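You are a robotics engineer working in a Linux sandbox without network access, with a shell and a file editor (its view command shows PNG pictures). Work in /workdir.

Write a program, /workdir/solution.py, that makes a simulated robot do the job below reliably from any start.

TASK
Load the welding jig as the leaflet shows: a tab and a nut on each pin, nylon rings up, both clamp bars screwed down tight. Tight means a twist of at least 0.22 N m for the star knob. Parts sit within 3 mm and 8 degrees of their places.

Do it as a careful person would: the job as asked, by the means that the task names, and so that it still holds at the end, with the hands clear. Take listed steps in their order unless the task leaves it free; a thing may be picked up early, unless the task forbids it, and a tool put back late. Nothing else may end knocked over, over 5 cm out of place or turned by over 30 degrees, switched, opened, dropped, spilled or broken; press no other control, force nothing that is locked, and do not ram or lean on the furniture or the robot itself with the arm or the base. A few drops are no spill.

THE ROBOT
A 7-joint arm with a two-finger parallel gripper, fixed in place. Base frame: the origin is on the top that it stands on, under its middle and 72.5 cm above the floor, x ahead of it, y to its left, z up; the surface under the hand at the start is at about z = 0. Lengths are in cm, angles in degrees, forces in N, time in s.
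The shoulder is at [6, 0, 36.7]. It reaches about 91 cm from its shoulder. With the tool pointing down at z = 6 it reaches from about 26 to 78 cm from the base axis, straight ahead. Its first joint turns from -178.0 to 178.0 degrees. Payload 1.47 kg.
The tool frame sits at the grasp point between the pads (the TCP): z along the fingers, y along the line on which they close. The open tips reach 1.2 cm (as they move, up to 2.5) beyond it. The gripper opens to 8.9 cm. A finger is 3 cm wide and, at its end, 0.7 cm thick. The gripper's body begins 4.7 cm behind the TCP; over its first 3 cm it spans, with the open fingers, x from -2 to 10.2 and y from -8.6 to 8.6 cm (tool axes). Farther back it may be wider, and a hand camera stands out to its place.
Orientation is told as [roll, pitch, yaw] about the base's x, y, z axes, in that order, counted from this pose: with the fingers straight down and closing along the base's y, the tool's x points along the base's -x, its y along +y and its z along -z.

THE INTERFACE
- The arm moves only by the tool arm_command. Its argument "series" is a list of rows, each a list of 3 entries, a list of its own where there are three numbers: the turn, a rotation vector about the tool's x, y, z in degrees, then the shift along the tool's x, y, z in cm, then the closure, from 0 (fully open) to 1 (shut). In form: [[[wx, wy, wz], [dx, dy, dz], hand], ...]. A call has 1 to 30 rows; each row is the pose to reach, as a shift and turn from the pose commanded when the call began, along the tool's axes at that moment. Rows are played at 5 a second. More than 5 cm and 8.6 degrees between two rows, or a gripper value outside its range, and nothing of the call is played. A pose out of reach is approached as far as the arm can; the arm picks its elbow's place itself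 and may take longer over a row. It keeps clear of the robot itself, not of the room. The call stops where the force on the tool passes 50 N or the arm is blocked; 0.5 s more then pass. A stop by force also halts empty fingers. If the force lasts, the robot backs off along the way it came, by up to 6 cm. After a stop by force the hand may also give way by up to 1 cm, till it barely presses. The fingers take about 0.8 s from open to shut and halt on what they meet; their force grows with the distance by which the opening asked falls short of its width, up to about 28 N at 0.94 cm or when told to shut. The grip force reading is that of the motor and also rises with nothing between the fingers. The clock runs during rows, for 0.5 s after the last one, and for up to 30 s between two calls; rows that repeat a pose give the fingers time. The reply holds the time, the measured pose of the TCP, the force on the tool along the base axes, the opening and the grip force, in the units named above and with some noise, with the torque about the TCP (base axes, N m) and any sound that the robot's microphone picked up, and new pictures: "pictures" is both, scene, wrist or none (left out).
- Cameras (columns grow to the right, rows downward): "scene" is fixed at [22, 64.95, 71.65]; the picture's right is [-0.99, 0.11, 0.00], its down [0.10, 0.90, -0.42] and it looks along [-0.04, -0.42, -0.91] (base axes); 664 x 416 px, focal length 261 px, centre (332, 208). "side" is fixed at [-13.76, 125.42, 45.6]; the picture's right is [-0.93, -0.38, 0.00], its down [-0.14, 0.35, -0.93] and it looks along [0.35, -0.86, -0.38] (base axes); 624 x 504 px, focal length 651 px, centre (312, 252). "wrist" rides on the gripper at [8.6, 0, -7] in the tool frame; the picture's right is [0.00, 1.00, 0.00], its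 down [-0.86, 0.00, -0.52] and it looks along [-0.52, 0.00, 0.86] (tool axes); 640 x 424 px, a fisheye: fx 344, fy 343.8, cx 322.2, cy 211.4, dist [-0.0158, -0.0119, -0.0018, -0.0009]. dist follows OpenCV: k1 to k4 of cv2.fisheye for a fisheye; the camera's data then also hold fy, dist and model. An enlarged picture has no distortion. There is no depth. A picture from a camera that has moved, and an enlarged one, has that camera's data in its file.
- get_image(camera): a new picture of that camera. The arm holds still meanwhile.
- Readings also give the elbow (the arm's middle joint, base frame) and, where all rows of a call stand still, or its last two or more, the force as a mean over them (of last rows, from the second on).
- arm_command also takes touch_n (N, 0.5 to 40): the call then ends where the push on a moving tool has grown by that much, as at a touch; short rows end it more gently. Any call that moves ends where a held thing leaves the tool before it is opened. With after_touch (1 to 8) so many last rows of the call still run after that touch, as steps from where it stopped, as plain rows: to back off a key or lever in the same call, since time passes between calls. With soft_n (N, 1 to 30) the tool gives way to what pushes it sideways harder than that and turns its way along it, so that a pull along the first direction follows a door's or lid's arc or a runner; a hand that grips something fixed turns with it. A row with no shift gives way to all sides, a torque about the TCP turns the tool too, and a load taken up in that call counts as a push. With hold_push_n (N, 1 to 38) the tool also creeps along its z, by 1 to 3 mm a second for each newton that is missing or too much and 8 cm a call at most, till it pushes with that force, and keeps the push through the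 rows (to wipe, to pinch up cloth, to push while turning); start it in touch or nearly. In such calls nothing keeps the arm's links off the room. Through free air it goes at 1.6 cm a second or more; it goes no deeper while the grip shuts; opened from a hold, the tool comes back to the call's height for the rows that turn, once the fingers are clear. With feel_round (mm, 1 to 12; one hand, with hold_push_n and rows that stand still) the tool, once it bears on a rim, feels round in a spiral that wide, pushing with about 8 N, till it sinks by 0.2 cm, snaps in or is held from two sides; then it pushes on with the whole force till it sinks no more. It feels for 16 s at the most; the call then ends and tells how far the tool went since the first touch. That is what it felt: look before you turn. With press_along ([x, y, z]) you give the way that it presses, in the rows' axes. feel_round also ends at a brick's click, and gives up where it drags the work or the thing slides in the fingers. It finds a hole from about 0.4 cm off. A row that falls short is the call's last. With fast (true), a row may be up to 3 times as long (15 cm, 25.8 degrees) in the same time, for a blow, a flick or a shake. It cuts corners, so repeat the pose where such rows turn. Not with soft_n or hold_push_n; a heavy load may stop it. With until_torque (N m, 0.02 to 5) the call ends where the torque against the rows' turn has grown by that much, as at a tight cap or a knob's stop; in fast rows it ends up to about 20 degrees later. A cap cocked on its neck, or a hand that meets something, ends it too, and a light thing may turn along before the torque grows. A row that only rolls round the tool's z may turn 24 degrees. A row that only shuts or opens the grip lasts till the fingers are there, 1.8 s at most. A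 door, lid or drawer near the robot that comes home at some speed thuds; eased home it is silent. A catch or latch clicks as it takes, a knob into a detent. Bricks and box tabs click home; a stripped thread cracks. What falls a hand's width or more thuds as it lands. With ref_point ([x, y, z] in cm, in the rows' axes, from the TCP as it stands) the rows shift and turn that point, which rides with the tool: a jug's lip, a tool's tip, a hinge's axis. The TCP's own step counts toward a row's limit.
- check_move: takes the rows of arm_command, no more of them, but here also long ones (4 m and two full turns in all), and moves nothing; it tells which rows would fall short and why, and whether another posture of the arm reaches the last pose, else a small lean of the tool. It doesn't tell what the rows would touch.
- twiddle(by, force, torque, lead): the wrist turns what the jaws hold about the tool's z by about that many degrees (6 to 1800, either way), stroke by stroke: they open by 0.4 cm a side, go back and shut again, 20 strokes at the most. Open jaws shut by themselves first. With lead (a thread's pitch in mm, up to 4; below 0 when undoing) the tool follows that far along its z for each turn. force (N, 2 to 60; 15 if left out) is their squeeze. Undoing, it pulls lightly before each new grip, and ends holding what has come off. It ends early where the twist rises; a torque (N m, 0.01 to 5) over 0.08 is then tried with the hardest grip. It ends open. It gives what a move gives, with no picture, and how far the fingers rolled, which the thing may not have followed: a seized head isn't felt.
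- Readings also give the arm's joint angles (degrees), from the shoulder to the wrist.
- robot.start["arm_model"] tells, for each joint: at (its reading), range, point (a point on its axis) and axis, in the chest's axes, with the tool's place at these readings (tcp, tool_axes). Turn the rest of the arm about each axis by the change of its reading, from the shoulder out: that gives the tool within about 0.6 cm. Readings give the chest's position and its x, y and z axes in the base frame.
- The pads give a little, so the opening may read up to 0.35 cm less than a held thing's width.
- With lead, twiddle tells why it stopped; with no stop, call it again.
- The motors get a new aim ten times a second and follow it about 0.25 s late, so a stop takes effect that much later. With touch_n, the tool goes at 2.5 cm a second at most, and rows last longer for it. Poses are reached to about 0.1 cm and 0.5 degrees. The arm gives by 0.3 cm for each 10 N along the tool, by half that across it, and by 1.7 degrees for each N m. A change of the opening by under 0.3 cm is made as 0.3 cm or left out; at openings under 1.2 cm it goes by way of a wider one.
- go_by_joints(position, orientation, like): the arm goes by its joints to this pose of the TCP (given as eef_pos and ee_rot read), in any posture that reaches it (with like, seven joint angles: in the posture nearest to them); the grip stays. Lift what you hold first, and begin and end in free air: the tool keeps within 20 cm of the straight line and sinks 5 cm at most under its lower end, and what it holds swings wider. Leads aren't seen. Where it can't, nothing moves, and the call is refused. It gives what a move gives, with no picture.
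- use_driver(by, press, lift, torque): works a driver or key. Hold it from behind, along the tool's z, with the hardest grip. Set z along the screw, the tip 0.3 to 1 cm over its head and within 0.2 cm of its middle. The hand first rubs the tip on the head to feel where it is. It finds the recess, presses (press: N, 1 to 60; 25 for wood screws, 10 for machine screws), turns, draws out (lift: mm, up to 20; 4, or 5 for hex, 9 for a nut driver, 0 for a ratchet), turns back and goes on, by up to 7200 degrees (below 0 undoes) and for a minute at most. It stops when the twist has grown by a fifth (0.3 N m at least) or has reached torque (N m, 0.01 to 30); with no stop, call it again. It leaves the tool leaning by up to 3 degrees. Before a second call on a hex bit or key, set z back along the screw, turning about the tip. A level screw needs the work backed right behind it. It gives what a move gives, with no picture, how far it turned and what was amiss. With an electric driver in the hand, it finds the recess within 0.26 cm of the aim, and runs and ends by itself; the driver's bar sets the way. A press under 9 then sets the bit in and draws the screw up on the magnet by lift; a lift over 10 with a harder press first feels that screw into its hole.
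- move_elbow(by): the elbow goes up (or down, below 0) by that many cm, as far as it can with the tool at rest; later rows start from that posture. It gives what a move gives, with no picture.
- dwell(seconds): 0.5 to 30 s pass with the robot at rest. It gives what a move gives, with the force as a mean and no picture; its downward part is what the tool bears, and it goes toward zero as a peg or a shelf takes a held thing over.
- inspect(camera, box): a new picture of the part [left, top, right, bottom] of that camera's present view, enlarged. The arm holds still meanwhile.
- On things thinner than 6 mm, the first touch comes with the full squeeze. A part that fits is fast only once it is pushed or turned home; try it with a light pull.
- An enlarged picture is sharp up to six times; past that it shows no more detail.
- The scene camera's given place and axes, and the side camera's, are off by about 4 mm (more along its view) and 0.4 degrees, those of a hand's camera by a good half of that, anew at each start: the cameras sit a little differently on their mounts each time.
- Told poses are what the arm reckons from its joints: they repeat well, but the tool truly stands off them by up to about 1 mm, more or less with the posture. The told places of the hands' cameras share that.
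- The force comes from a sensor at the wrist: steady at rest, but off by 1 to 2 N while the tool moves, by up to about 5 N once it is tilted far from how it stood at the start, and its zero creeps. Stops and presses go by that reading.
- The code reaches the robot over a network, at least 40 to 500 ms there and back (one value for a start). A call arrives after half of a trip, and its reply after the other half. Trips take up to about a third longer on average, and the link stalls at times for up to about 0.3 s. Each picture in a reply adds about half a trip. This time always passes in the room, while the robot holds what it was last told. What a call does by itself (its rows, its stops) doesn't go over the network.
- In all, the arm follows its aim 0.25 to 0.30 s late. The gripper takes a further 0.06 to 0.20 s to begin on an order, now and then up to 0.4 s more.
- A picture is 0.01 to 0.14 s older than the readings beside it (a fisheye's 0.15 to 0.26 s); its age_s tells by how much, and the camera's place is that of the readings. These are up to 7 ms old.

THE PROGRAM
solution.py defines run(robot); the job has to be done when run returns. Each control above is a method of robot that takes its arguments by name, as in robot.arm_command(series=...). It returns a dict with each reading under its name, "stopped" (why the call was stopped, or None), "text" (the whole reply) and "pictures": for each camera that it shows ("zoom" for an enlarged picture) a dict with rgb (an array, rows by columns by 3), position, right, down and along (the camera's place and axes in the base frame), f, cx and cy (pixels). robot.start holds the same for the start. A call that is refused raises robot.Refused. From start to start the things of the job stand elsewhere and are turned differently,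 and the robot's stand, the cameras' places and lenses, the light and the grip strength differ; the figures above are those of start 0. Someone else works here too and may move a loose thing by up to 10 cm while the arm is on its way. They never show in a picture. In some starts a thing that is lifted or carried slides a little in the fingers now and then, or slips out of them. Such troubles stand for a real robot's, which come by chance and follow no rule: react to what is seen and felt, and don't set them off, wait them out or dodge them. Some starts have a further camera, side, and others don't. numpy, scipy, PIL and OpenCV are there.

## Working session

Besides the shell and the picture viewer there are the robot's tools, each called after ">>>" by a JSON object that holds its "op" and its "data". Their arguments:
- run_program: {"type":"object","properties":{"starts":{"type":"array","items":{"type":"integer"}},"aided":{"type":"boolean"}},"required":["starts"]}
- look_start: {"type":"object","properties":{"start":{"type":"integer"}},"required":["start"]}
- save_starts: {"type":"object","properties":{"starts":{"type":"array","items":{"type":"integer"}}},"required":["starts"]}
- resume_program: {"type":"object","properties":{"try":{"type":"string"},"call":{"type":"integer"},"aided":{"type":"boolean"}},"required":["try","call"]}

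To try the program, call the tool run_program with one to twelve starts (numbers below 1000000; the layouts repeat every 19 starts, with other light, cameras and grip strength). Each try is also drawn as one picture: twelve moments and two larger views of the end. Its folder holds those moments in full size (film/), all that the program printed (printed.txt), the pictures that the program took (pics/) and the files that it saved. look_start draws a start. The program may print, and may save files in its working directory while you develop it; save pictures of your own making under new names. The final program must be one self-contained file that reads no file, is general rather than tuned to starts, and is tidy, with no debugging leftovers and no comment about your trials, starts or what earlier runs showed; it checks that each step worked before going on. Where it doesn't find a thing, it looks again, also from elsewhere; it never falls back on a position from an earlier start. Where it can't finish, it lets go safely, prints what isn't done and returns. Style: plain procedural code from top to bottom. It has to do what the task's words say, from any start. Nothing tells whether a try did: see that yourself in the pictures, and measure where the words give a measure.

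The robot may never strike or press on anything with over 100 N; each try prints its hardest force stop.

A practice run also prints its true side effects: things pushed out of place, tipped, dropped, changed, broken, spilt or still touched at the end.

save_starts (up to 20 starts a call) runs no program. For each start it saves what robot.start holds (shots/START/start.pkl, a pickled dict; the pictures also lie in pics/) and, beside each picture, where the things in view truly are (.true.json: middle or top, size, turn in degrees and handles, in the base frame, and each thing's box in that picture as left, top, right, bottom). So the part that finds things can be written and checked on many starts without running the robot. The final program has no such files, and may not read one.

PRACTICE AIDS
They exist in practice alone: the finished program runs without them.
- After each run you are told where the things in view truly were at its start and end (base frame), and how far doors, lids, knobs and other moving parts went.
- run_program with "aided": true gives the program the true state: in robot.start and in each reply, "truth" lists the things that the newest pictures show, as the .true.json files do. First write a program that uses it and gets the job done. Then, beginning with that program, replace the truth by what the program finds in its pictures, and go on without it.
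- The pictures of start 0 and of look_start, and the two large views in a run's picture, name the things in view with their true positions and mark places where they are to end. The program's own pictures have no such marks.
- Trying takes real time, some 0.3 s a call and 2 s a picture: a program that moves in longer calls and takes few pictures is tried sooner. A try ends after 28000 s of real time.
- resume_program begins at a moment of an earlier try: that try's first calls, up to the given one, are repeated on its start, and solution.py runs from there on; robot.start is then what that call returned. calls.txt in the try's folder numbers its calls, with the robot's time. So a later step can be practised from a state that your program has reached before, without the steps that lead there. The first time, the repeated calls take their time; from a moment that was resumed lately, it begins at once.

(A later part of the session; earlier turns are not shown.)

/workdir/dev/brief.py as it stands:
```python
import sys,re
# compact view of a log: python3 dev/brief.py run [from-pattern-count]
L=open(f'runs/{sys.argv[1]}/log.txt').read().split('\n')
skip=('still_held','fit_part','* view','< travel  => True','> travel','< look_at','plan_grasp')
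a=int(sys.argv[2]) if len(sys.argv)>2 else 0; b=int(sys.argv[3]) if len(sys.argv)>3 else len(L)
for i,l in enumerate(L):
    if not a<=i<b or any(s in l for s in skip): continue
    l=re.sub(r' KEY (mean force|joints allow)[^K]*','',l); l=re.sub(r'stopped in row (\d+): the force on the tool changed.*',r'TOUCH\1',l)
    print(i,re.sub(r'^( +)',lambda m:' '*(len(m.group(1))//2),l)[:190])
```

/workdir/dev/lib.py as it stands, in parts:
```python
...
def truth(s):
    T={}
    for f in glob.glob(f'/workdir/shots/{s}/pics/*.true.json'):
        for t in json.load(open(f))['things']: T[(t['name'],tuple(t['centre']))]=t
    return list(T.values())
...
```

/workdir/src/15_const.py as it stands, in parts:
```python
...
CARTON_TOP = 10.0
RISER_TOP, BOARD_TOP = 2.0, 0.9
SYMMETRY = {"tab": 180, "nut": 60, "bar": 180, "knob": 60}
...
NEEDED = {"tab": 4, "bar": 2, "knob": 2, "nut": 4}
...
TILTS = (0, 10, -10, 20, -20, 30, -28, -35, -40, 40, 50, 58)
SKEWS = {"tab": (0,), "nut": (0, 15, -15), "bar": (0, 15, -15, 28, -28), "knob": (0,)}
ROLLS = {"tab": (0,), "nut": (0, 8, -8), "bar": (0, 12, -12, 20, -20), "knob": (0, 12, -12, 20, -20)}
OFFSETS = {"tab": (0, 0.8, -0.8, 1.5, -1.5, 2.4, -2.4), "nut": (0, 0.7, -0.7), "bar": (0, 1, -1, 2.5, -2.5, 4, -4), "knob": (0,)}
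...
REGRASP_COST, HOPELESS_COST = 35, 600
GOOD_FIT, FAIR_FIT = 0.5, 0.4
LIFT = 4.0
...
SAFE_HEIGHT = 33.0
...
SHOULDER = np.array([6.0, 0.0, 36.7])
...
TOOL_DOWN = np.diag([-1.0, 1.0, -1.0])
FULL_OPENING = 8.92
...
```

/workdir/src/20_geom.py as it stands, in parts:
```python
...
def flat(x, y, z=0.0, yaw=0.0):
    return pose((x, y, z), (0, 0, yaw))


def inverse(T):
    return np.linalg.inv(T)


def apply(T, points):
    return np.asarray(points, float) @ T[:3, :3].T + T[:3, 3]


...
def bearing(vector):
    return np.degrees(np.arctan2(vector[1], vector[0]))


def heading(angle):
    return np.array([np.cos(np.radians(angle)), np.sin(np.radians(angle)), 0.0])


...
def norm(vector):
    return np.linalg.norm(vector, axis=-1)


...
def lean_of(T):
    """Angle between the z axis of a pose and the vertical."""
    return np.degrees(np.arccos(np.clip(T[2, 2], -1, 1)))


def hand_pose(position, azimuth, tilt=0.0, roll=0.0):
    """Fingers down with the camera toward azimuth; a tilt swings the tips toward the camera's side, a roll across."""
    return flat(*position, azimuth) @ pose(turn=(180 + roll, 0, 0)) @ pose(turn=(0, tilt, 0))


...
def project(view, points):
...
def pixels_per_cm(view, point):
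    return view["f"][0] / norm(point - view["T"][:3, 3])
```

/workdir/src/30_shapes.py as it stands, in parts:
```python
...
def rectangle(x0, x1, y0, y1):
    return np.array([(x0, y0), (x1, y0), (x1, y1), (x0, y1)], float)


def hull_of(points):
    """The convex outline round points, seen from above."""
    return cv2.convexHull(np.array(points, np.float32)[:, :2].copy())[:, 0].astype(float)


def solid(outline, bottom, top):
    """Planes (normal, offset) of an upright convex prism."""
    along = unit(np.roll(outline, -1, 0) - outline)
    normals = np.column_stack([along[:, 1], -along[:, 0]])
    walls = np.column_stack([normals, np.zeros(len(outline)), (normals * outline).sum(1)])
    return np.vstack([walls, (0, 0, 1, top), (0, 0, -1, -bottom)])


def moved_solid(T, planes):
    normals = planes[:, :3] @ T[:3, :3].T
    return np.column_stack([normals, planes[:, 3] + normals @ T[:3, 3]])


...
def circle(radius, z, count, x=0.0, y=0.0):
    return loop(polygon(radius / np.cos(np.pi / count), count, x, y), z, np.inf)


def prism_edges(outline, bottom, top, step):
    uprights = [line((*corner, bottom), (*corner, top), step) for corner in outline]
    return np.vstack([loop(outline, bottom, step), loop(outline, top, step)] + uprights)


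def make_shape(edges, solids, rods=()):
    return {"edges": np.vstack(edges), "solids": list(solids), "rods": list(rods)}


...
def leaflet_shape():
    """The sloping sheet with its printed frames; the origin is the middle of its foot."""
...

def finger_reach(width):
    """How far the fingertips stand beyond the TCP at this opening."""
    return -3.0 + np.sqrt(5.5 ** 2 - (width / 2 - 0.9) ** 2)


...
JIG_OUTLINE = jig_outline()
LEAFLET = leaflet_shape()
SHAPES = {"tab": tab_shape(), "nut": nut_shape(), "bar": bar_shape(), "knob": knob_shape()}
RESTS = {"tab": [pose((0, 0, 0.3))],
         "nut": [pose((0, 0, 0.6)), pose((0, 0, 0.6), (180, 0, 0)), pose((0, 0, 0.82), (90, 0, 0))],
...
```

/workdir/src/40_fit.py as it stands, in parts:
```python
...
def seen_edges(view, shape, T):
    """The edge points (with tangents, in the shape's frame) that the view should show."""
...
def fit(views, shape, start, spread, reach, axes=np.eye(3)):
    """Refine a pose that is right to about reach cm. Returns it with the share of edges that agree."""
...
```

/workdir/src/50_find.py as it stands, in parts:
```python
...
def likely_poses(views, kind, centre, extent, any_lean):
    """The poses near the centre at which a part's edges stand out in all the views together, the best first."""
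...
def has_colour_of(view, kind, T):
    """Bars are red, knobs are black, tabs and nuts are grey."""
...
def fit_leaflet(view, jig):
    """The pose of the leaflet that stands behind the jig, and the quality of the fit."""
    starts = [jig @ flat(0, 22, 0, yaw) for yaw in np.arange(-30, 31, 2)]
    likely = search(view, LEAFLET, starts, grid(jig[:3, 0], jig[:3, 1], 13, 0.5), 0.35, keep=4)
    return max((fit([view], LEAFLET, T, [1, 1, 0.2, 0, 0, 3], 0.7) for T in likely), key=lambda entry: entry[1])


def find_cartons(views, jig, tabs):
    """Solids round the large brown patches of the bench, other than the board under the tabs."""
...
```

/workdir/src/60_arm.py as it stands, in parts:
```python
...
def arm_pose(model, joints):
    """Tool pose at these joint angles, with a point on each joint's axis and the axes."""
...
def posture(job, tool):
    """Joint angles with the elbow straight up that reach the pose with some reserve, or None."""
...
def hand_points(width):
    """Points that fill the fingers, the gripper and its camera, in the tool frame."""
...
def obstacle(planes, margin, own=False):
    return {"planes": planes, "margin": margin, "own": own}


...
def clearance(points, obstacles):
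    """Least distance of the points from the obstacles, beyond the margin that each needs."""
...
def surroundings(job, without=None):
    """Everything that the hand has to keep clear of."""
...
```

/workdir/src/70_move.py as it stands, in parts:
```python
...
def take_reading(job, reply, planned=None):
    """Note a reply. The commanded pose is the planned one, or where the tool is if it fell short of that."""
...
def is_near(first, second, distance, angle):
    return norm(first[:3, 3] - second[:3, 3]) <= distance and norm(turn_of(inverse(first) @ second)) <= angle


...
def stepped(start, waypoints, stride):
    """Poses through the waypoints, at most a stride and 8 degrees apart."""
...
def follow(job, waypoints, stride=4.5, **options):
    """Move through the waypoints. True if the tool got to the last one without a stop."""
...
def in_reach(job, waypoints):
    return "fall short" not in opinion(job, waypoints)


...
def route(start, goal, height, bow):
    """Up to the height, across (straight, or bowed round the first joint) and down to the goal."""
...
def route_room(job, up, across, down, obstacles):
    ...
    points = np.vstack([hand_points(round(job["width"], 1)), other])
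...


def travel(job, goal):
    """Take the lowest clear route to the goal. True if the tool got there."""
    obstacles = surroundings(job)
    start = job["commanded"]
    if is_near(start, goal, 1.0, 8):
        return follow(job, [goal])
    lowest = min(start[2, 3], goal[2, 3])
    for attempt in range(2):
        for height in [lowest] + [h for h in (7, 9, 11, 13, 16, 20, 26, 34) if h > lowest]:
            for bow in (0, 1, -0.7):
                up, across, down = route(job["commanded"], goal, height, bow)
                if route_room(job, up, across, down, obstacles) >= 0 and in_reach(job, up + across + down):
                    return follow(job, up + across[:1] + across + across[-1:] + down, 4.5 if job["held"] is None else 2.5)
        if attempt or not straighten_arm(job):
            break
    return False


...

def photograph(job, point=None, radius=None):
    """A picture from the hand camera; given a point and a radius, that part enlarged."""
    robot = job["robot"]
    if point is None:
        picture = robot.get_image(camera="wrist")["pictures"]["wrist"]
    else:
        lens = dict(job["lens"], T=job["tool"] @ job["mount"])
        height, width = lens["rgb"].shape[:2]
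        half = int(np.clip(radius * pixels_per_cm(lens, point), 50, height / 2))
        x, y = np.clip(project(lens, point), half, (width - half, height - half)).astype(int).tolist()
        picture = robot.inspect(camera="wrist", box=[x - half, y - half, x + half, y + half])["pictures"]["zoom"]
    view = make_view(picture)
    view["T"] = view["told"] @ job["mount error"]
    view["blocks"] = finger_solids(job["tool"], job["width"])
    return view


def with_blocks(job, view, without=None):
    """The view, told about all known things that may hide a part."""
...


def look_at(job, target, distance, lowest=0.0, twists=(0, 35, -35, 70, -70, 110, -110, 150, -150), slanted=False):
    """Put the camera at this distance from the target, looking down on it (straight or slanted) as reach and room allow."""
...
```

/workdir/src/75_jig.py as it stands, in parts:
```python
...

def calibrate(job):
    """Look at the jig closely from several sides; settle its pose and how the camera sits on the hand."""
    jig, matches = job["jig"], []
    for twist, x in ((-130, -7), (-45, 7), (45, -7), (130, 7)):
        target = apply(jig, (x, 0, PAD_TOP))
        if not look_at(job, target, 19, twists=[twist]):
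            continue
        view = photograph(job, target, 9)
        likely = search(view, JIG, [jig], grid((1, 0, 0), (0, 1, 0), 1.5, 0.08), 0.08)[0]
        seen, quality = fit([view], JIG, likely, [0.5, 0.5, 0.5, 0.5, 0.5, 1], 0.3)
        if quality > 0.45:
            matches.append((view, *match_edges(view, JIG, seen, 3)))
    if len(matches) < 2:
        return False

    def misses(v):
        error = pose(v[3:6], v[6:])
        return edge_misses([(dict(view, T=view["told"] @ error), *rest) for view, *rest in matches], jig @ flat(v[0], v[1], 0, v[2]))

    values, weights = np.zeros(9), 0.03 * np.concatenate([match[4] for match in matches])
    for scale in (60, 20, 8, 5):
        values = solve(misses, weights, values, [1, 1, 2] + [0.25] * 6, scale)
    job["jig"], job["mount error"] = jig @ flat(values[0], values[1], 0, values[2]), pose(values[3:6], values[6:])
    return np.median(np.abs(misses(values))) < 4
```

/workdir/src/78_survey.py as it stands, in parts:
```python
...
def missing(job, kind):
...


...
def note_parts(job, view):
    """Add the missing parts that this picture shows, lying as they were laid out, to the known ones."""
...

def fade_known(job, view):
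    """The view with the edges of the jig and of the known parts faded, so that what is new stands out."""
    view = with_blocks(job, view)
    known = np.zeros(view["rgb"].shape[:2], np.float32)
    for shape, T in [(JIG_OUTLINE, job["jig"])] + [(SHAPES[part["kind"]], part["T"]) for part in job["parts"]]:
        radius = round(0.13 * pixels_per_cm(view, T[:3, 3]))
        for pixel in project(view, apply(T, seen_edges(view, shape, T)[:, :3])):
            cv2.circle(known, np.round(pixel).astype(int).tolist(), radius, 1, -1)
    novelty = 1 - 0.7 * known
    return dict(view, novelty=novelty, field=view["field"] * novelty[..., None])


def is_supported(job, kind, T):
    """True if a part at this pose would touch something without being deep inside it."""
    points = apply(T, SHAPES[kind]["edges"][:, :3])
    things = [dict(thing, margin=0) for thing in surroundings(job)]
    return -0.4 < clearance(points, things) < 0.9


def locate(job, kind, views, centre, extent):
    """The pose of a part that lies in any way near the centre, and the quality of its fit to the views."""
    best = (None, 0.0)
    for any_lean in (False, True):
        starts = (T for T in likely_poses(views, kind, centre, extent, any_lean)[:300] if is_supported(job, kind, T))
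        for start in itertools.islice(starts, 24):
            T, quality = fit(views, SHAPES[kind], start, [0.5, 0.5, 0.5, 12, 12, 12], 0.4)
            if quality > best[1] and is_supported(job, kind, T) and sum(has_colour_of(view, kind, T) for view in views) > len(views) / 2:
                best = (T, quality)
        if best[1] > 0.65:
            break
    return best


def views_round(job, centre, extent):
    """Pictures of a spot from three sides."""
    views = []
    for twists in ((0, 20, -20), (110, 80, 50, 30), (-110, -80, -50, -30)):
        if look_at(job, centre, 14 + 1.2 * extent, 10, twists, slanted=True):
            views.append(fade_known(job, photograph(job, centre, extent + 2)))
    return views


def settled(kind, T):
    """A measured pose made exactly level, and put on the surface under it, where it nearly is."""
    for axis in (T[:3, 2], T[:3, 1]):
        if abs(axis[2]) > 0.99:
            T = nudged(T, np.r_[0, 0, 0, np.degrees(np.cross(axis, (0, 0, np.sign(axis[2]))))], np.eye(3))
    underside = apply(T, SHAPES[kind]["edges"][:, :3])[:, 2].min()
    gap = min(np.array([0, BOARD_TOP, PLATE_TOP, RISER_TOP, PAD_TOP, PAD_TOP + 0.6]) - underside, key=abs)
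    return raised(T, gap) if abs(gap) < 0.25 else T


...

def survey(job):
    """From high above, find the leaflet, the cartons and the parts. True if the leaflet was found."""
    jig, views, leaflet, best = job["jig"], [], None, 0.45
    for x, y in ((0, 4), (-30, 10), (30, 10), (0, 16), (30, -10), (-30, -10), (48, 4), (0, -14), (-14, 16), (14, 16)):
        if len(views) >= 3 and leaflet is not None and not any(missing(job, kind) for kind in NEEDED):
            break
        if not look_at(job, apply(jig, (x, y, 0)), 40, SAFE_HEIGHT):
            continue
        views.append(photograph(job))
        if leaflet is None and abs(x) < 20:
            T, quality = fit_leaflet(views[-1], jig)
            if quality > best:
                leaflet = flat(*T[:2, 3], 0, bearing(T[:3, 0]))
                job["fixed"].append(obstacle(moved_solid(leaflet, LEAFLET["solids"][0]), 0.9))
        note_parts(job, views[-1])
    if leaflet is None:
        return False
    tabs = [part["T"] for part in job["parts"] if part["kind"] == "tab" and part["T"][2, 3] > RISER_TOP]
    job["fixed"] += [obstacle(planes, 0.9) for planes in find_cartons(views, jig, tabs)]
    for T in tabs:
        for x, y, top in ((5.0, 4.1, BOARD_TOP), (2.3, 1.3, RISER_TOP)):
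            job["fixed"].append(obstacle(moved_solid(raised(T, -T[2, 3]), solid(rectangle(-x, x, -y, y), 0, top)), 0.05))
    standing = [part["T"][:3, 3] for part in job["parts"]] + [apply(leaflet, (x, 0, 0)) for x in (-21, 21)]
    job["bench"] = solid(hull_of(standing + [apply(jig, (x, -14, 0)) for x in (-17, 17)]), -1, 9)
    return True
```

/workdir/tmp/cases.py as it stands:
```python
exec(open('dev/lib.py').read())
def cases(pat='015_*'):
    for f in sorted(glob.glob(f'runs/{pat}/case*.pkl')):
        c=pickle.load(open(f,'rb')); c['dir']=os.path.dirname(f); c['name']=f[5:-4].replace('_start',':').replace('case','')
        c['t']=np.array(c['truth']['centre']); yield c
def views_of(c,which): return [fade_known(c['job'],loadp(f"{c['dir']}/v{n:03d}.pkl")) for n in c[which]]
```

View /workdir/tmp/a.png

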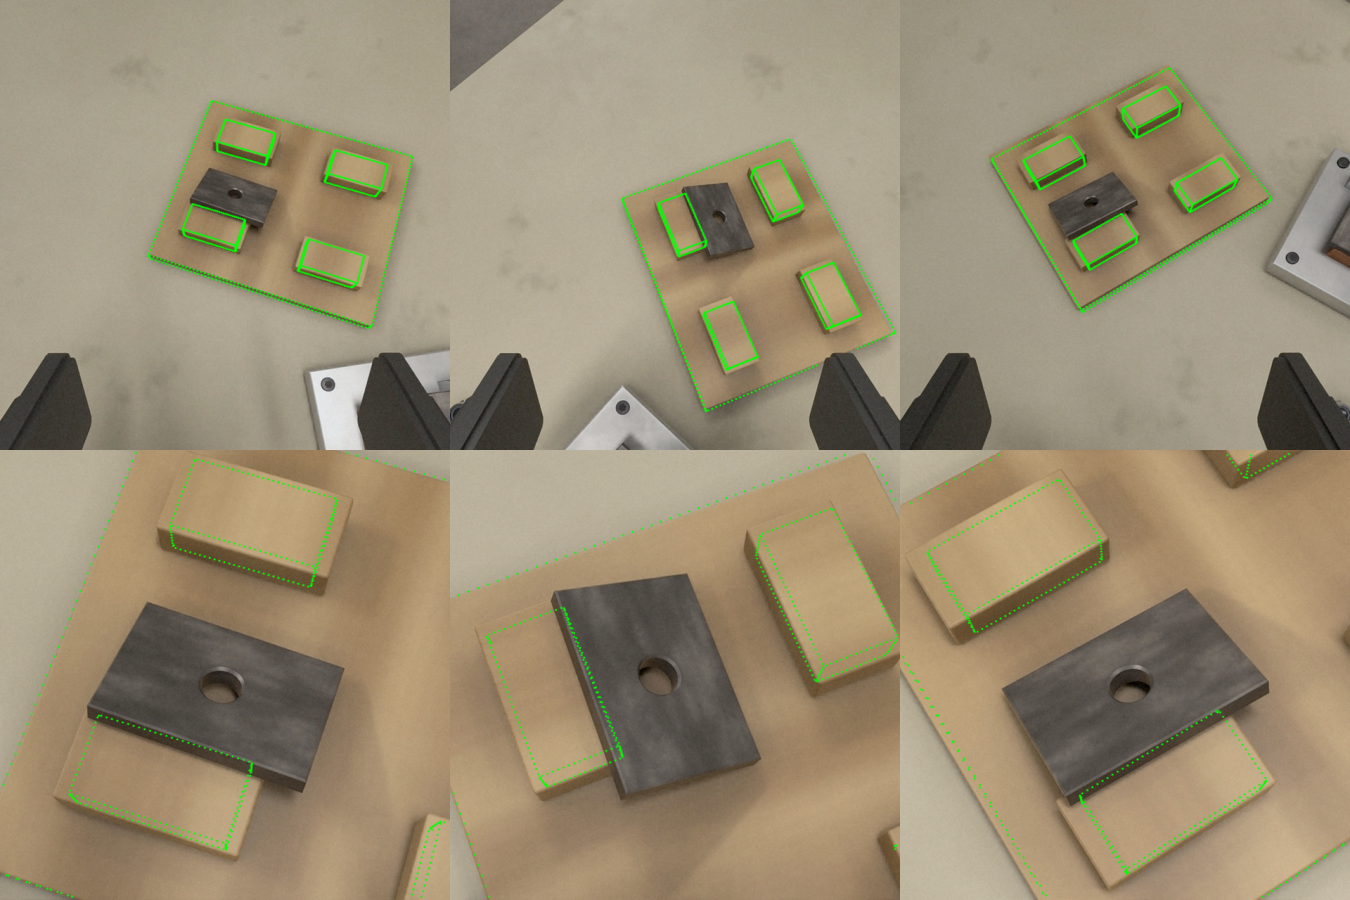

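```bash
cd /workdir && grep -A12 "> tighten" runs/014_start8/log.txt | sed 's/  */ /g' | cut -c1-420 | head -30; python3 dev/brief.py 015_start13 832 850 | cut -c1-250
```

```text
> tighten <knob [26.45 -7.53 6.77 | az -70.1 lean 2.1]> [26.46 -7.52 6.85 | az -90.0 lean 0.0]
 > travel [26.45 -7.53 12.99 | az -145.2 lean 0.0]
 . t542 [26.46 -7.53 12.99 | az -145.2 lean 0.3] w4.99 F [0.7, -0.4, 0.5] M [0.11, 0.09, -0.02] J [139, 26, -148, 178, 30, 27, 106] g0
 < travel => True 
 . t545 [26.45 -7.53 8.97 | az -145.2 lean 0.2] w4.99 F [0.6, -0.6, 0.8] M [0.13, 0.08, -0.02] J [131, 7, -140, 177, 31, 9, 104] g0
 . t598 [26.54 -7.51 8.73 | az -145.6 lean 0.1] w5.19 F [0.3, -0.2, 0.5] M [0.07, 0.04, -0.02] J [92, 34, -87, 171, 80, 35, 73] g0 KEY fingers rolled: 720.0 KEY strokes: 5
 . t648 [26.54 -7.50 8.56 | az -145.4 lean 0.5] w5.19 F [0.6, -0.4, 0.7] M [0.1, 0.07, -0.02] J [92, 34, -85, 171, 81, 33, 73] g0 KEY fingers rolled: 720.0 KEY strokes: 5
 . t700 [26.62 -7.55 8.56 | az -146.1 lean 0.9] w5.19 F [0.6, -0.6, 0.6] M [0.14, 0.09, -0.01] J [91, 33, -85, 170, 79, 33, 75] g0 KEY fingers rolled: 720.0 KEY strokes: 5
 . t713 [26.55 -7.46 8.44 | az -172.2 lean 1.1] w5.19 F [0.9, -0.3, 0.6] M [0.09, 0.13, -0.02] J [92, 36, -84, 170, 81, 35, 101] the twist at the wrist rose to the torque asked for g0 KEY fingers rolled: 10.0 KEY strokes: 2
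 . t714 [26.58 -7.41 12.47 | az -172.2 lean 1.1] w5.19 F [0.3, -0.3, 0.6] M [0.09, 0.03, -0.01] J [108, 45, -104, 173, 68, 47, 110] g0
 * view76 f1282
 - check_seated <knob [26.45 -7.53 6.77 | az -70.1 lean 2.1]> [26.46 -7.52 6.15 | az -90.0 lean 0.0] => True 
< tighten => True 
--
> tighten <knob [26.44 -24.50 6.80 | az -29.2 lean 1.9]> [26.45 -24.52 6.85 | az -90.0 lean 0.0]
 > travel [26.44 -24.50 13.03 | az -60.5 lean 0.0]
 . t746 [26.42 -24.49 13.03 | az -60.5 lean 0.2] w4.99 F [0.6, -0.4, 0.6] M [0.12, 0.08, -0.01] J [1, -4, -53, 159, -8, 23, 16] g0
 < travel => True 
 . t750 [26.43 -24.50 8.99 | az -60.5 lean 0.2] w4.99 F [0.6, -0.4, 0.7] M [0.11, 0.09, -0.01] J [-2, 10, -41, 158, 26, 15, -8] g0
 . t792 [26.52 -24.48 8.79 | az 119.4 lean 0.4] w5.19 F [0.5, -0.7, 0.9] M [0.14, 0.06, -0.01] J [24, 22, -63, 154, 57, 25, 149] g0 KEY fingers rolled: 720.0 KEY strokes: 5
 . t843 [26.56 -24.55 8.60 | az 119.0 lean 0.7] w5.19 F [0.4, -0.8, 1.0] M [0.17, 0.05, 0.0] J [20, 20, -59, 155, 54, 21, 151] g0 KEY fingers rolled: 720.0 KEY strokes: 5
 . t894 [26.54 -24.45 8.55 | az 118.5 lean 0.7] w5.19 F [0.4, -0.7, 0.9] M [0.13, 0.06, 0.0] J [19, 19, -58, 155, 52, 20, 154] g0 KEY fingers rolled: 720.0 KEY strokes: 5
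 . t915 [26.55 -24.48 8.53 | az -94.7 lean 0.3] w5.19 F [0.3, -0.5, 1.1] M [0.11, 0.02, 0.01] J [-11, 10, -32, 158, 23, 13, 28] the twist at the wrist rose to the torque asked for g0 KEY fingers rolled: 20.0 KEY strokes: 2
 . t917 [26.54 -24.48 12.54 | az -94.7 lean 0.4] w5.19 F [0.2, -0.4, 1.0] M [0.1, 0.0, 0.01] J [-5, -2, -45, 160, -5, 21, 48] g0
 * view81 f1282
 - check_seated <knob [26.44 -24.50 6.80 | az -29.2 lean 1.9]> [26.45 -24.52 6.15 | az -90.0 lean 0.0] => True 
< tighten => True 
833  < put_on_seat  => False (6.4s)
834  > pick <nut [41.71 4.11 4.22 | az 123.7 lean 90.0]> [45.19 10.55 4.00 | az -135.0 lean 0.0]
837    . t746 [44.17 5.80 10.70 | az 33.8 lean 28.1] w3.51 F [0.1, -0.1, -0.4] M [0.03, 0.02, -0.01] J [-37, 43, 55, 118, -43, 73, 11]  g0
841   - look_again <nut [41.71 4.11 4.22 | az 123.7 lean 90.0]> => True 
843   . t748 [44.19 5.68 10.71 | az 32.8 lean 28.1] w3.51 F [0.0, 0.0, 0.0] M [0.04, -0.01, 0.0] J [-37, 42, 55, 118, -42, 73, 12]  g0
844   . t750 [43.30 5.07 8.68 | az 32.8 lean 28.1] w3.51 F [0.1, 0.2, -0.1] M [0.01, 0.01, 0.0] J [-37, 44, 52, 120, -44, 70, 12]  g0
845   . t752 [42.49 4.54 6.72 | az 32.9 lean 28.1] w3.51 F [0.6, 0.6, 1.9] M [0.05, 0.08, -0.01] J [-37, 45, 50, 121, -46, 68, 13]  g0
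846   . t754 [42.60 4.51 6.99 | az 32.8 lean 28.2] w0.00 F [0.3, -0.1, 0.0] M [0.05, 0.02, -0.01] J [-37, 45, 50, 121, -46, 68, 13] stopped in row 2: the force on the tool passed its limit at 50
847   . t755 [42.62 4.56 7.00 | az 32.8 lean 28.1] w3.48 F [0.2, -0.1, -0.4] M [0.04, 0.04, -0.01] J [-37, 45, 51, 121, -46, 68, 13]  g0 KEY stops so far: 1, the hardest at 50 N
848   . t757 [44.19 5.69 10.69 | az 32.7 lean 28.0] w3.48 F [0.0, 0.1, -0.4] M [0.02, 0.02, 0.0] J [-36, 42, 54, 118, -42, 72, 11]  g0 KEY stops so far: 1, the hardest at 50 N
849  < pick  => False (1.9s)
```

```bash
cd /workdir && python3 - <<'E'
def sub(p,old,new):
    s=open(p).read(); assert s.count(old)==1,(p,old,s.count(old)); open(p,'w').write(s.replace(old,new))
def cut(p,start,end,new):
    s=open(p).read(); a=s.index(start); b=s.index(end,a) if end else len(s); open(p,'w').write(s[:a]+new+s[b:])

sub('src/15_const.py','RISER_TOP, BOARD_TOP = 2.0, 0.9','RISER_TOP, BOARD_TOP = 2.0, 0.8')
sub('src/15_const.py','GOOD_FIT, FAIR_FIT = 0.5, 0.4','GOOD_FIT, FAIR_FIT = 0.5, 0.4')
sub('src/15_const.py','"knob": (0,)}\nSET_DOWN','"knob": (0, 0.7, -0.7)}\nSET_DOWN')
sub('src/15_const.py','"bar": (0, 12, -12, 20, -20), "knob"','"bar": (0, 12, -12, 20, -20, 30, -30), "knob"')
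sub('src/30_shapes.py','def finger_reach','''def board_shape():
    """The board with a riser under each tab; x runs along the tabs."""
    boxes = [(rectangle(-8.8, 8.8, -7.5, 7.5), 0, BOARD_TOP)]
    boxes += [(rectangle(x - 2.4, x + 2.4, y - 1.2, y + 1.2), BOARD_TOP, RISER_TOP) for x in (-4.6, 4.6) for y in (-4, 4)]
    return make_shape([prism_edges(*box, 0.1) for box in boxes], [solid(*box) for box in boxes])


def finger_reach''')
sub('src/30_shapes.py','LEAFLET = leaflet_shape()\n','LEAFLET = leaflet_shape()\nBOARD = board_shape()\n')

# ---- moving
cut('src/70_move.py','def travel(','def photograph','''def travel(job, goal, onward=()):
    """Take the lowest clear route to the goal, from which the arm can follow the onward poses. True if it got there."""
    obstacles, onward = surroundings(job), stepped(goal, onward, 2)
    if is_near(job["commanded"], goal, 1.0, 8) and in_reach(job, [goal] + onward):
        return follow(job, [goal])
    for attempt in range(2):
        lowest = min(job["commanded"][2, 3], goal[2, 3])
        for height in [lowest] + [h for h in (7, 9, 11, 13, 16, 20, 26, 34) if h > lowest]:
            for bow in (0, 1, -0.7):
                up, across, down = route(job["commanded"], goal, height, bow)
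                if route_room(job, up, across, down, obstacles) >= 0 and in_reach(job, up + across + down + onward):
                    return follow(job, up + across[:1] + across + across[-1:] + down, 4.5 if job["held"] is None else 2.5)
        if attempt or not straighten_arm(job):
            break
    return False


def joint_steps(postures, step):
    """Postures along straight lines in joint space, with no joint turning by more than the step."""
    return [now for first, second in zip(postures, postures[1:])
            for now in np.linspace(first, second, int(np.ceil(np.abs(second - first).max() / step)) + 1)[1:]]


def straighten_arm(job):
    """Rise, and bring elbow and wrist back to their plain posture. True if that worked."""
    outward = np.clip(bearing(job["tool"][:3, 3] - SHOULDER), -100, 100)
    high = hand_pose((*(SHOULDER + 42 * heading(outward))[:2], SAFE_HEIGHT + 3), outward)
    follow(job, sum(route(job["commanded"], high, high[2, 3], 1), []), 2.5)
    now, plain = np.array(job["reply"]["joint angles"]), posture(job, high)
    if np.abs(now - plain).max() < 15:
        return True

    # With joints 2 and 6 at zero, the joints on either side of them can trade their turns without a swing.
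    stretched = np.array([outward, 0, 0, 130, 0, 0, 0])
    ways = [[now, plain]]
    for order in itertools.permutations((1, 3, 5)):
        ways.append([np.where(np.isin(range(7), order[:done]), stretched, now) for done in range(4)] + [stretched, plain])
    obstacles = surroundings(job)

    def room(way):
        tools = [arm_pose(job["model"], joints)[0] for joints in joint_steps(way, 5)]
        return min(clearance(apply(tool, hand_points(FULL_OPENING)), obstacles) for tool in tools)

    rooms = [min(room(way), 6) for way in ways]
    if max(rooms) < 0:
        return False
    for joints in joint_steps(ways[np.argmax(rooms)], 40):
        tool = arm_pose(job["model"], joints)[0]
        angles = Rotation.from_matrix(tool[:3, :3] @ TOOL_DOWN).as_euler("xyz", degrees=True)
        try:
            reply = job["robot"].go_by_joints(position=tool[:3, 3].tolist(), orientation=angles.tolist(), like=joints.tolist())
        except job["robot"].Refused:
            continue
        if take_reading(job, reply)["stopped"]:
            return False
    return is_near(high, job["tool"], 2, 5)


''')

# ---- jig, leaflet
sub('src/75_jig.py','def calibrate(job):','''def find_leaflet(job):
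    """Find the leaflet behind the jig, and keep clear of it and of what is behind it. True if it was found."""
    jig = job["jig"]
    for x, y in ((0, 4), (0, 16), (-14, 16), (14, 16), (0, -8)):
        if not look_at(job, apply(jig, (x, y, 0)), 40, SAFE_HEIGHT):
            continue
        T, quality = fit_leaflet(photograph(job), jig)
        if quality > 0.45:
            job["leaflet"] = flat(*T[:2, 3], 0, bearing(T[:3, 0]))
            steeper = np.vstack([solid(rectangle(-21.5, 21.5, 0, 20), 0, 27.2), (0, -0.88, 0.475, 0)])
            wall = np.array([(0, -1.0, 0, -apply(inverse(jig) @ job["leaflet"], (0, 24, 0))[1])])
            job["fixed"] += [obstacle(moved_solid(job["leaflet"], steeper), 0.35), obstacle(moved_solid(jig, wall), 0)]
            return True
    return False


def calibrate(job):''')

cut('src/78_survey.py','def fade_known','def settled','''def fade_known(job, view):
    """The view with the edges of all known things faded, so that what is new stands out."""
    view = with_blocks(job, view)
    known = np.zeros(view["rgb"].shape[:2], np.float32)
    things = [(JIG_OUTLINE, job["jig"]), (BOARD, job["board"])] + [(SHAPES[part["kind"]], part["T"]) for part in job["parts"]]
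    for shape, T in things:
        radius = round(0.13 * pixels_per_cm(view, T[:3, 3]))
        for pixel in project(view, apply(T, seen_edges(view, shape, T)[:, :3])):
            cv2.circle(known, np.round(pixel).astype(int).tolist(), radius, 1, -1)
    novelty = 1 - 0.7 * known
    return dict(view, novelty=novelty, field=view["field"] * novelty[..., None])


def could_lie(job, kind, T, slack):
    """True if a part at this pose would touch something without being inside it, and is no known or false one."""
    taken = [part["T"] for part in job["parts"] if part["kind"] == kind] + job["false finds"]
    gap = clearance(apply(T, SHAPES[kind]["edges"][::2, :3]), [dict(thing, margin=0) for thing in surroundings(job)])
    return abs(gap) < slack and not any(is_near(T, other, 1.4, 180) for other in taken)


def locate(job, kind, views, centre, extent):
    """Fits of a part that lies in any way near the centre, as (quality, pose), the best first."""
    fits, each = [], max(3, round(60 / extent ** 1.3))
    for any_lean in (False, True):
        starts = []
        for T in likely_poses(views, kind, centre, extent, any_lean)[:600]:
            if len(starts) < 30 and sum(is_near(T, other, 1.5, 180) for other in starts) < each and could_lie(job, kind, T, 1.3):
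                starts.append(T)
        for start in starts:
            T, quality = fit(views, SHAPES[kind], start, [0.5, 0.5, 0.5, 12, 12, 12], 0.4)
            if could_lie(job, kind, T, 0.5) and sum(has_colour_of(view, kind, T) for view in views) > len(views) / 2:
                fits.append((quality, T))
        if any(quality > 0.68 for quality, _ in fits):
            break
    return sorted(fits, key=lambda entry: -entry[0])


def views_round(job, centre, extent):
    """Pictures of a spot from three sides."""
    views = []
    for twists in ((0, 20, -20), (110, 80, 50, 30), (-110, -80, -50, -30)):
        if look_at(job, centre, 14 + 1.2 * extent, 10, twists, slanted=True):
            views.append(fade_known(job, photograph(job, centre, extent + 2)))
    return views


''')
cut('src/78_survey.py','def survey(job)',None,'''def place_board(tabs):
    """The board's pose from the tabs that lie on it."""
    turn = flat(0, 0, 0, bearing(sum(heading(2 * bearing(T[:3, 0])) for T in tabs)) / 2)
    spots = apply(inverse(turn), [T[:3, 3] for T in tabs])
    return turn @ flat(*(spots.min(0) + spots.max(0))[:2] / 2)


def survey(job):
    """From high above, find the parts, the board and the cartons. True if the board was found."""
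    jig, views = job["jig"], []
    for x, y in ((0, 4), (30, 10), (-30, 10), (0, 16), (30, -10), (-30, -10), (48, 4), (0, -14), (-14, 16), (14, 16)):
        if len(views) >= 3 and not any(missing(job, kind) for kind in NEEDED):
            break
        if look_at(job, apply(jig, (x, y, 0)), 40, SAFE_HEIGHT):
            views.append(photograph(job))
            note_parts(job, views[-1])
    tabs = [part["T"] for part in job["parts"] if part["kind"] == "tab"]
    if len(tabs) < 3:
        return False
    job["board"] = place_board(tabs)
    job["fixed"] += [obstacle(moved_solid(job["board"], planes), 0.05) for planes in BOARD["solids"]]
    job["fixed"] += [obstacle(planes, 0.9) for planes in find_cartons(views, jig, tabs)]
    standing = [part["T"][:3, 3] for part in job["parts"]] + [apply(job["leaflet"], (x, 0, 0)) for x in (-21, 21)]
    job["bench"] = solid(hull_of(standing + [apply(jig, (x, -14, 0)) for x in (-17, 17)]), -1, 9)
    return True


''')
E
cat >> tmp/cases.py <<'E'
def upgrade(c):
    job=c['job']; s=int(c['dir'].split('start')[1])
    if 'board' in job: return
    tabs=[flat(*t['centre'],t['yaw']) for t in truth(s) if t['name']=='strap tab']
    job['board']=place_board(tabs); job['false finds']=[]
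    job['fixed']=[o for o in job['fixed'] if o['margin']!=0.05]+[obstacle(moved_solid(job["board"], planes), 0.05) for planes in BOARD["solids"]]
    L=job['fixed'][4]['planes']; n=L[0,:3]; yaw=bearing(n)+90; R=flat(0,0,0,yaw); o=R[:3,:3]@np.array([L[1,3]-21,-L[0,3],0]); job['leaflet']=flat(*o,yaw)
    steeper = np.vstack([solid(rectangle(-21.5, 21.5, 0, 20), 0, 27.2), (0, -0.88, 0.475, 0)])
    job['fixed'][4]=obstacle(moved_solid(job["leaflet"], steeper), 0.35)
_cases=cases
def cases(pat='015_*'):
    for c in _cases(pat): upgrade(c); yield c
E
cat > tmp/t12.py <<'E'
exec(open('tmp/cases.py').read())
for n,c in enumerate(cases()):
    if n%2!=int(sys.argv[1]): continue
    kind=c['kind']; job=c['job']; out=[]
    for which,cen,ext in (('wide',c['near'],11),('close',c['cc'],2)):
        t0=time.time(); F=locate(job,kind,views_of(c,which),cen,ext); L=[]
        for q,T in F:
            if all(norm((T-o)[:2,3])>2 for _,o in L): L.append((q,T))
        rank=[i for i,(q,T) in enumerate(L) if norm(T[:3,3]-c['t'])<1.5]
        false=max([q for q,T in L if norm(T[:3,3]-c['t'])>1.5],default=0)
        out.append('| %s rank %s '%(which,rank[:1])+('q%.2f lean %d err %.2f'%(L[rank[0]][0],lean_of(L[rank[0]][1]),norm(L[rank[0]][1][:3,3]-c['t'])) if rank else '')+' false %.2f %.0fs'%(false,time.time()-t0))
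    print(c['name'][4:],kind,c['truth']['tilt'],*out,flush=True)
E
export OMP_NUM_THREADS=1; timeout 570 python3 tmp/t12.py 0 > tmp/o1.txt 2>&1 & timeout 570 python3 tmp/t12.py 1 > tmp/o2.txt 2>&1; wait; cat tmp/o1.txt tmp/o2.txt | sort -k2,2
```

```text
13/09 bar 180 | wide rank [0] q0.82 lean 0 err 0.07 false 0.00 4s | close rank [0] q0.74 lean 0 err 0.05 false 0.00 3s
13/10 bar 0 | wide rank [0] q0.84 lean 0 err 0.19 false 0.00 4s | close rank [0] q0.81 lean 0 err 0.15 false 0.00 3s
14/07 bar 180 | wide rank [0] q0.86 lean 0 err 0.11 false 0.00 4s | close rank [0] q0.80 lean 0 err 0.09 false 0.00 3s
14/08 bar 0 | wide rank [0] q0.86 lean 1 err 0.14 false 0.00 4s | close rank [0] q0.86 lean 0 err 0.16 false 0.00 3s
6/05 bar 180 | wide rank [0] q0.74 lean 0 err 0.09 false 0.00 3s | close rank [0] q0.79 lean 3 err 0.09 false 0.15 3s
13/11 knob 180 | wide rank [0] q0.70 lean 179 err 0.16 false 0.22 3s | close rank [0] q0.75 lean 179 err 0.17 false 0.00 2s
12/01 nut 90 | wide rank [1] q0.31 lean 172 err 0.36 false 0.33 13s | close rank [0] q0.64 lean 90 err 0.13 false 0.21 7s
12/02 nut 0 | wide rank [0] q0.60 lean 175 err 0.37 false 0.38 13s | close rank [0] q0.80 lean 0 err 0.12 false 0.19 2s
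12/03 nut 0 | wide rank [0] q0.47 lean 2 err 0.18 false 0.29 13s | close rank [0] q0.75 lean 0 err 0.16 false 0.00 2s
12/04 nut 90 | wide rank [4] q0.23 lean 6 err 0.50 false 0.30 13s | close rank [0] q0.64 lean 91 err 0.07 false 0.11 7s
13/04 nut 0 | wide rank [0] q0.42 lean 172 err 0.34 false 0.34 13s | close rank [0] q0.79 lean 0 err 0.07 false 0.12 3s
13/05 nut 90 | wide rank [0] q0.28 lean 173 err 0.56 false 0.27 14s | close rank [0] q0.61 lean 92 err 0.07 false 0.14 7s
13/06 nut 0 | wide rank [0] q0.43 lean 166 err 0.30 false 0.33 13s | close rank [0] q0.73 lean 0 err 0.12 false 0.00 3s
13/07 nut 90 | wide rank []  false 0.26 13s | close rank [0] q0.54 lean 92 err 0.14 false 0.27 6s
13/08 nut 0 | wide rank [0] q0.43 lean 2 err 0.09 false 0.37 13s | close rank [0] q0.66 lean 0 err 0.11 false 0.24 7s
14/03 nut 0 | wide rank [0] q0.35 lean 177 err 0.44 false 0.29 13s | close rank [0] q0.72 lean 1 err 0.14 false 0.20 2s
14/04 nut 0 | wide rank [0] q0.50 lean 5 err 0.25 false 0.29 14s | close rank [0] q0.76 lean 1 err 0.15 false 0.16 3s
14/05 nut 0 | wide rank [0] q0.52 lean 3 err 0.17 false 0.34 13s | close rank [0] q0.80 lean 0 err 0.15 false 0.18 3s
14/06 nut 0 | wide rank [1] q0.36 lean 9 err 0.39 false 0.37 13s | close rank [0] q0.67 lean 0 err 0.15 false 0.19 6s
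6/01 nut 0 | wide rank [0] q0.37 lean 174 err 0.63 false 0.33 12s | close rank [0] q0.66 lean 0 err 0.09 false 0.17 6s
6/02 nut 0 | wide rank [0] q0.44 lean 1 err 0.11 false 0.30 12s | close rank [0] q0.67 lean 0 err 0.13 false 0.23 6s
6/03 nut 0 | wide rank [0] q0.44 lean 3 err 0.17 false 0.30 12s | close rank [0] q0.73 lean 0 err 0.17 false 0.12 2s
6/04 nut 0 | wide rank [0] q0.44 lean 5 err 0.26 false 0.39 11s | close rank [0] q0.73 lean 0 err 0.13 false 0.00 2s
13/01 tab 17 | wide rank [0] q0.62 lean 17 err 0.14 false 0.29 21s | close rank [0] q0.72 lean 17 err 0.14 false 0.22 2s
13/02 tab 21 | wide rank [0] q0.69 lean 21 err 0.08 false 0.21 2s | close rank [0] q0.73 lean 21 err 0.06 false 0.12 2s
13/03 tab 21 | wide rank [0] q0.63 lean 21 err 0.07 false 0.29 20s | close rank [0] q0.72 lean 21 err 0.06 false 0.00 2s
14/01 tab 0 | wide rank [0] q0.59 lean 3 err 0.17 false 0.34 21s | close rank [0] q0.64 lean 1 err 0.17 false 0.28 11s
14/02 tab 38 | wide rank []  false 0.36 21s | close rank [0] q0.47 lean 29 err 0.37 false 0.12 11s
15/01 tab 0 | wide rank []  false 0.61 21s | close rank [1] q0.30 lean 9 err 1.26 false 0.34 10s
15/02 tab 0 | wide rank [0] q0.73 lean 1 err 0.05 false 0.59 3s | close rank [0] q0.81 lean 2 err 0.06 false 0.15 3s
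16/01 tab 31 | wide rank [0] q0.58 lean 31 err 0.26 false 0.24 21s | close rank [0] q0.61 lean 31 err 0.22 false 0.11 10s
16/02 tab 21 | wide rank [0] q0.57 lean 16 err 0.05 false 0.29 20s | close rank [0] q0.62 lean 23 err 0.10 false 0.22 10s
16/03 tab 21 | wide rank [0] q0.45 lean 22 err 0.03 false 0.39 18s | close rank [0] q0.50 lean 24 err 0.08 false 0.00 10s
17/01 tab 156 | wide rank [0] q0.47 lean 26 err 0.06 false 0.25 18s | close rank [0] q0.56 lean 20 err 0.09 false 0.28 10s
```

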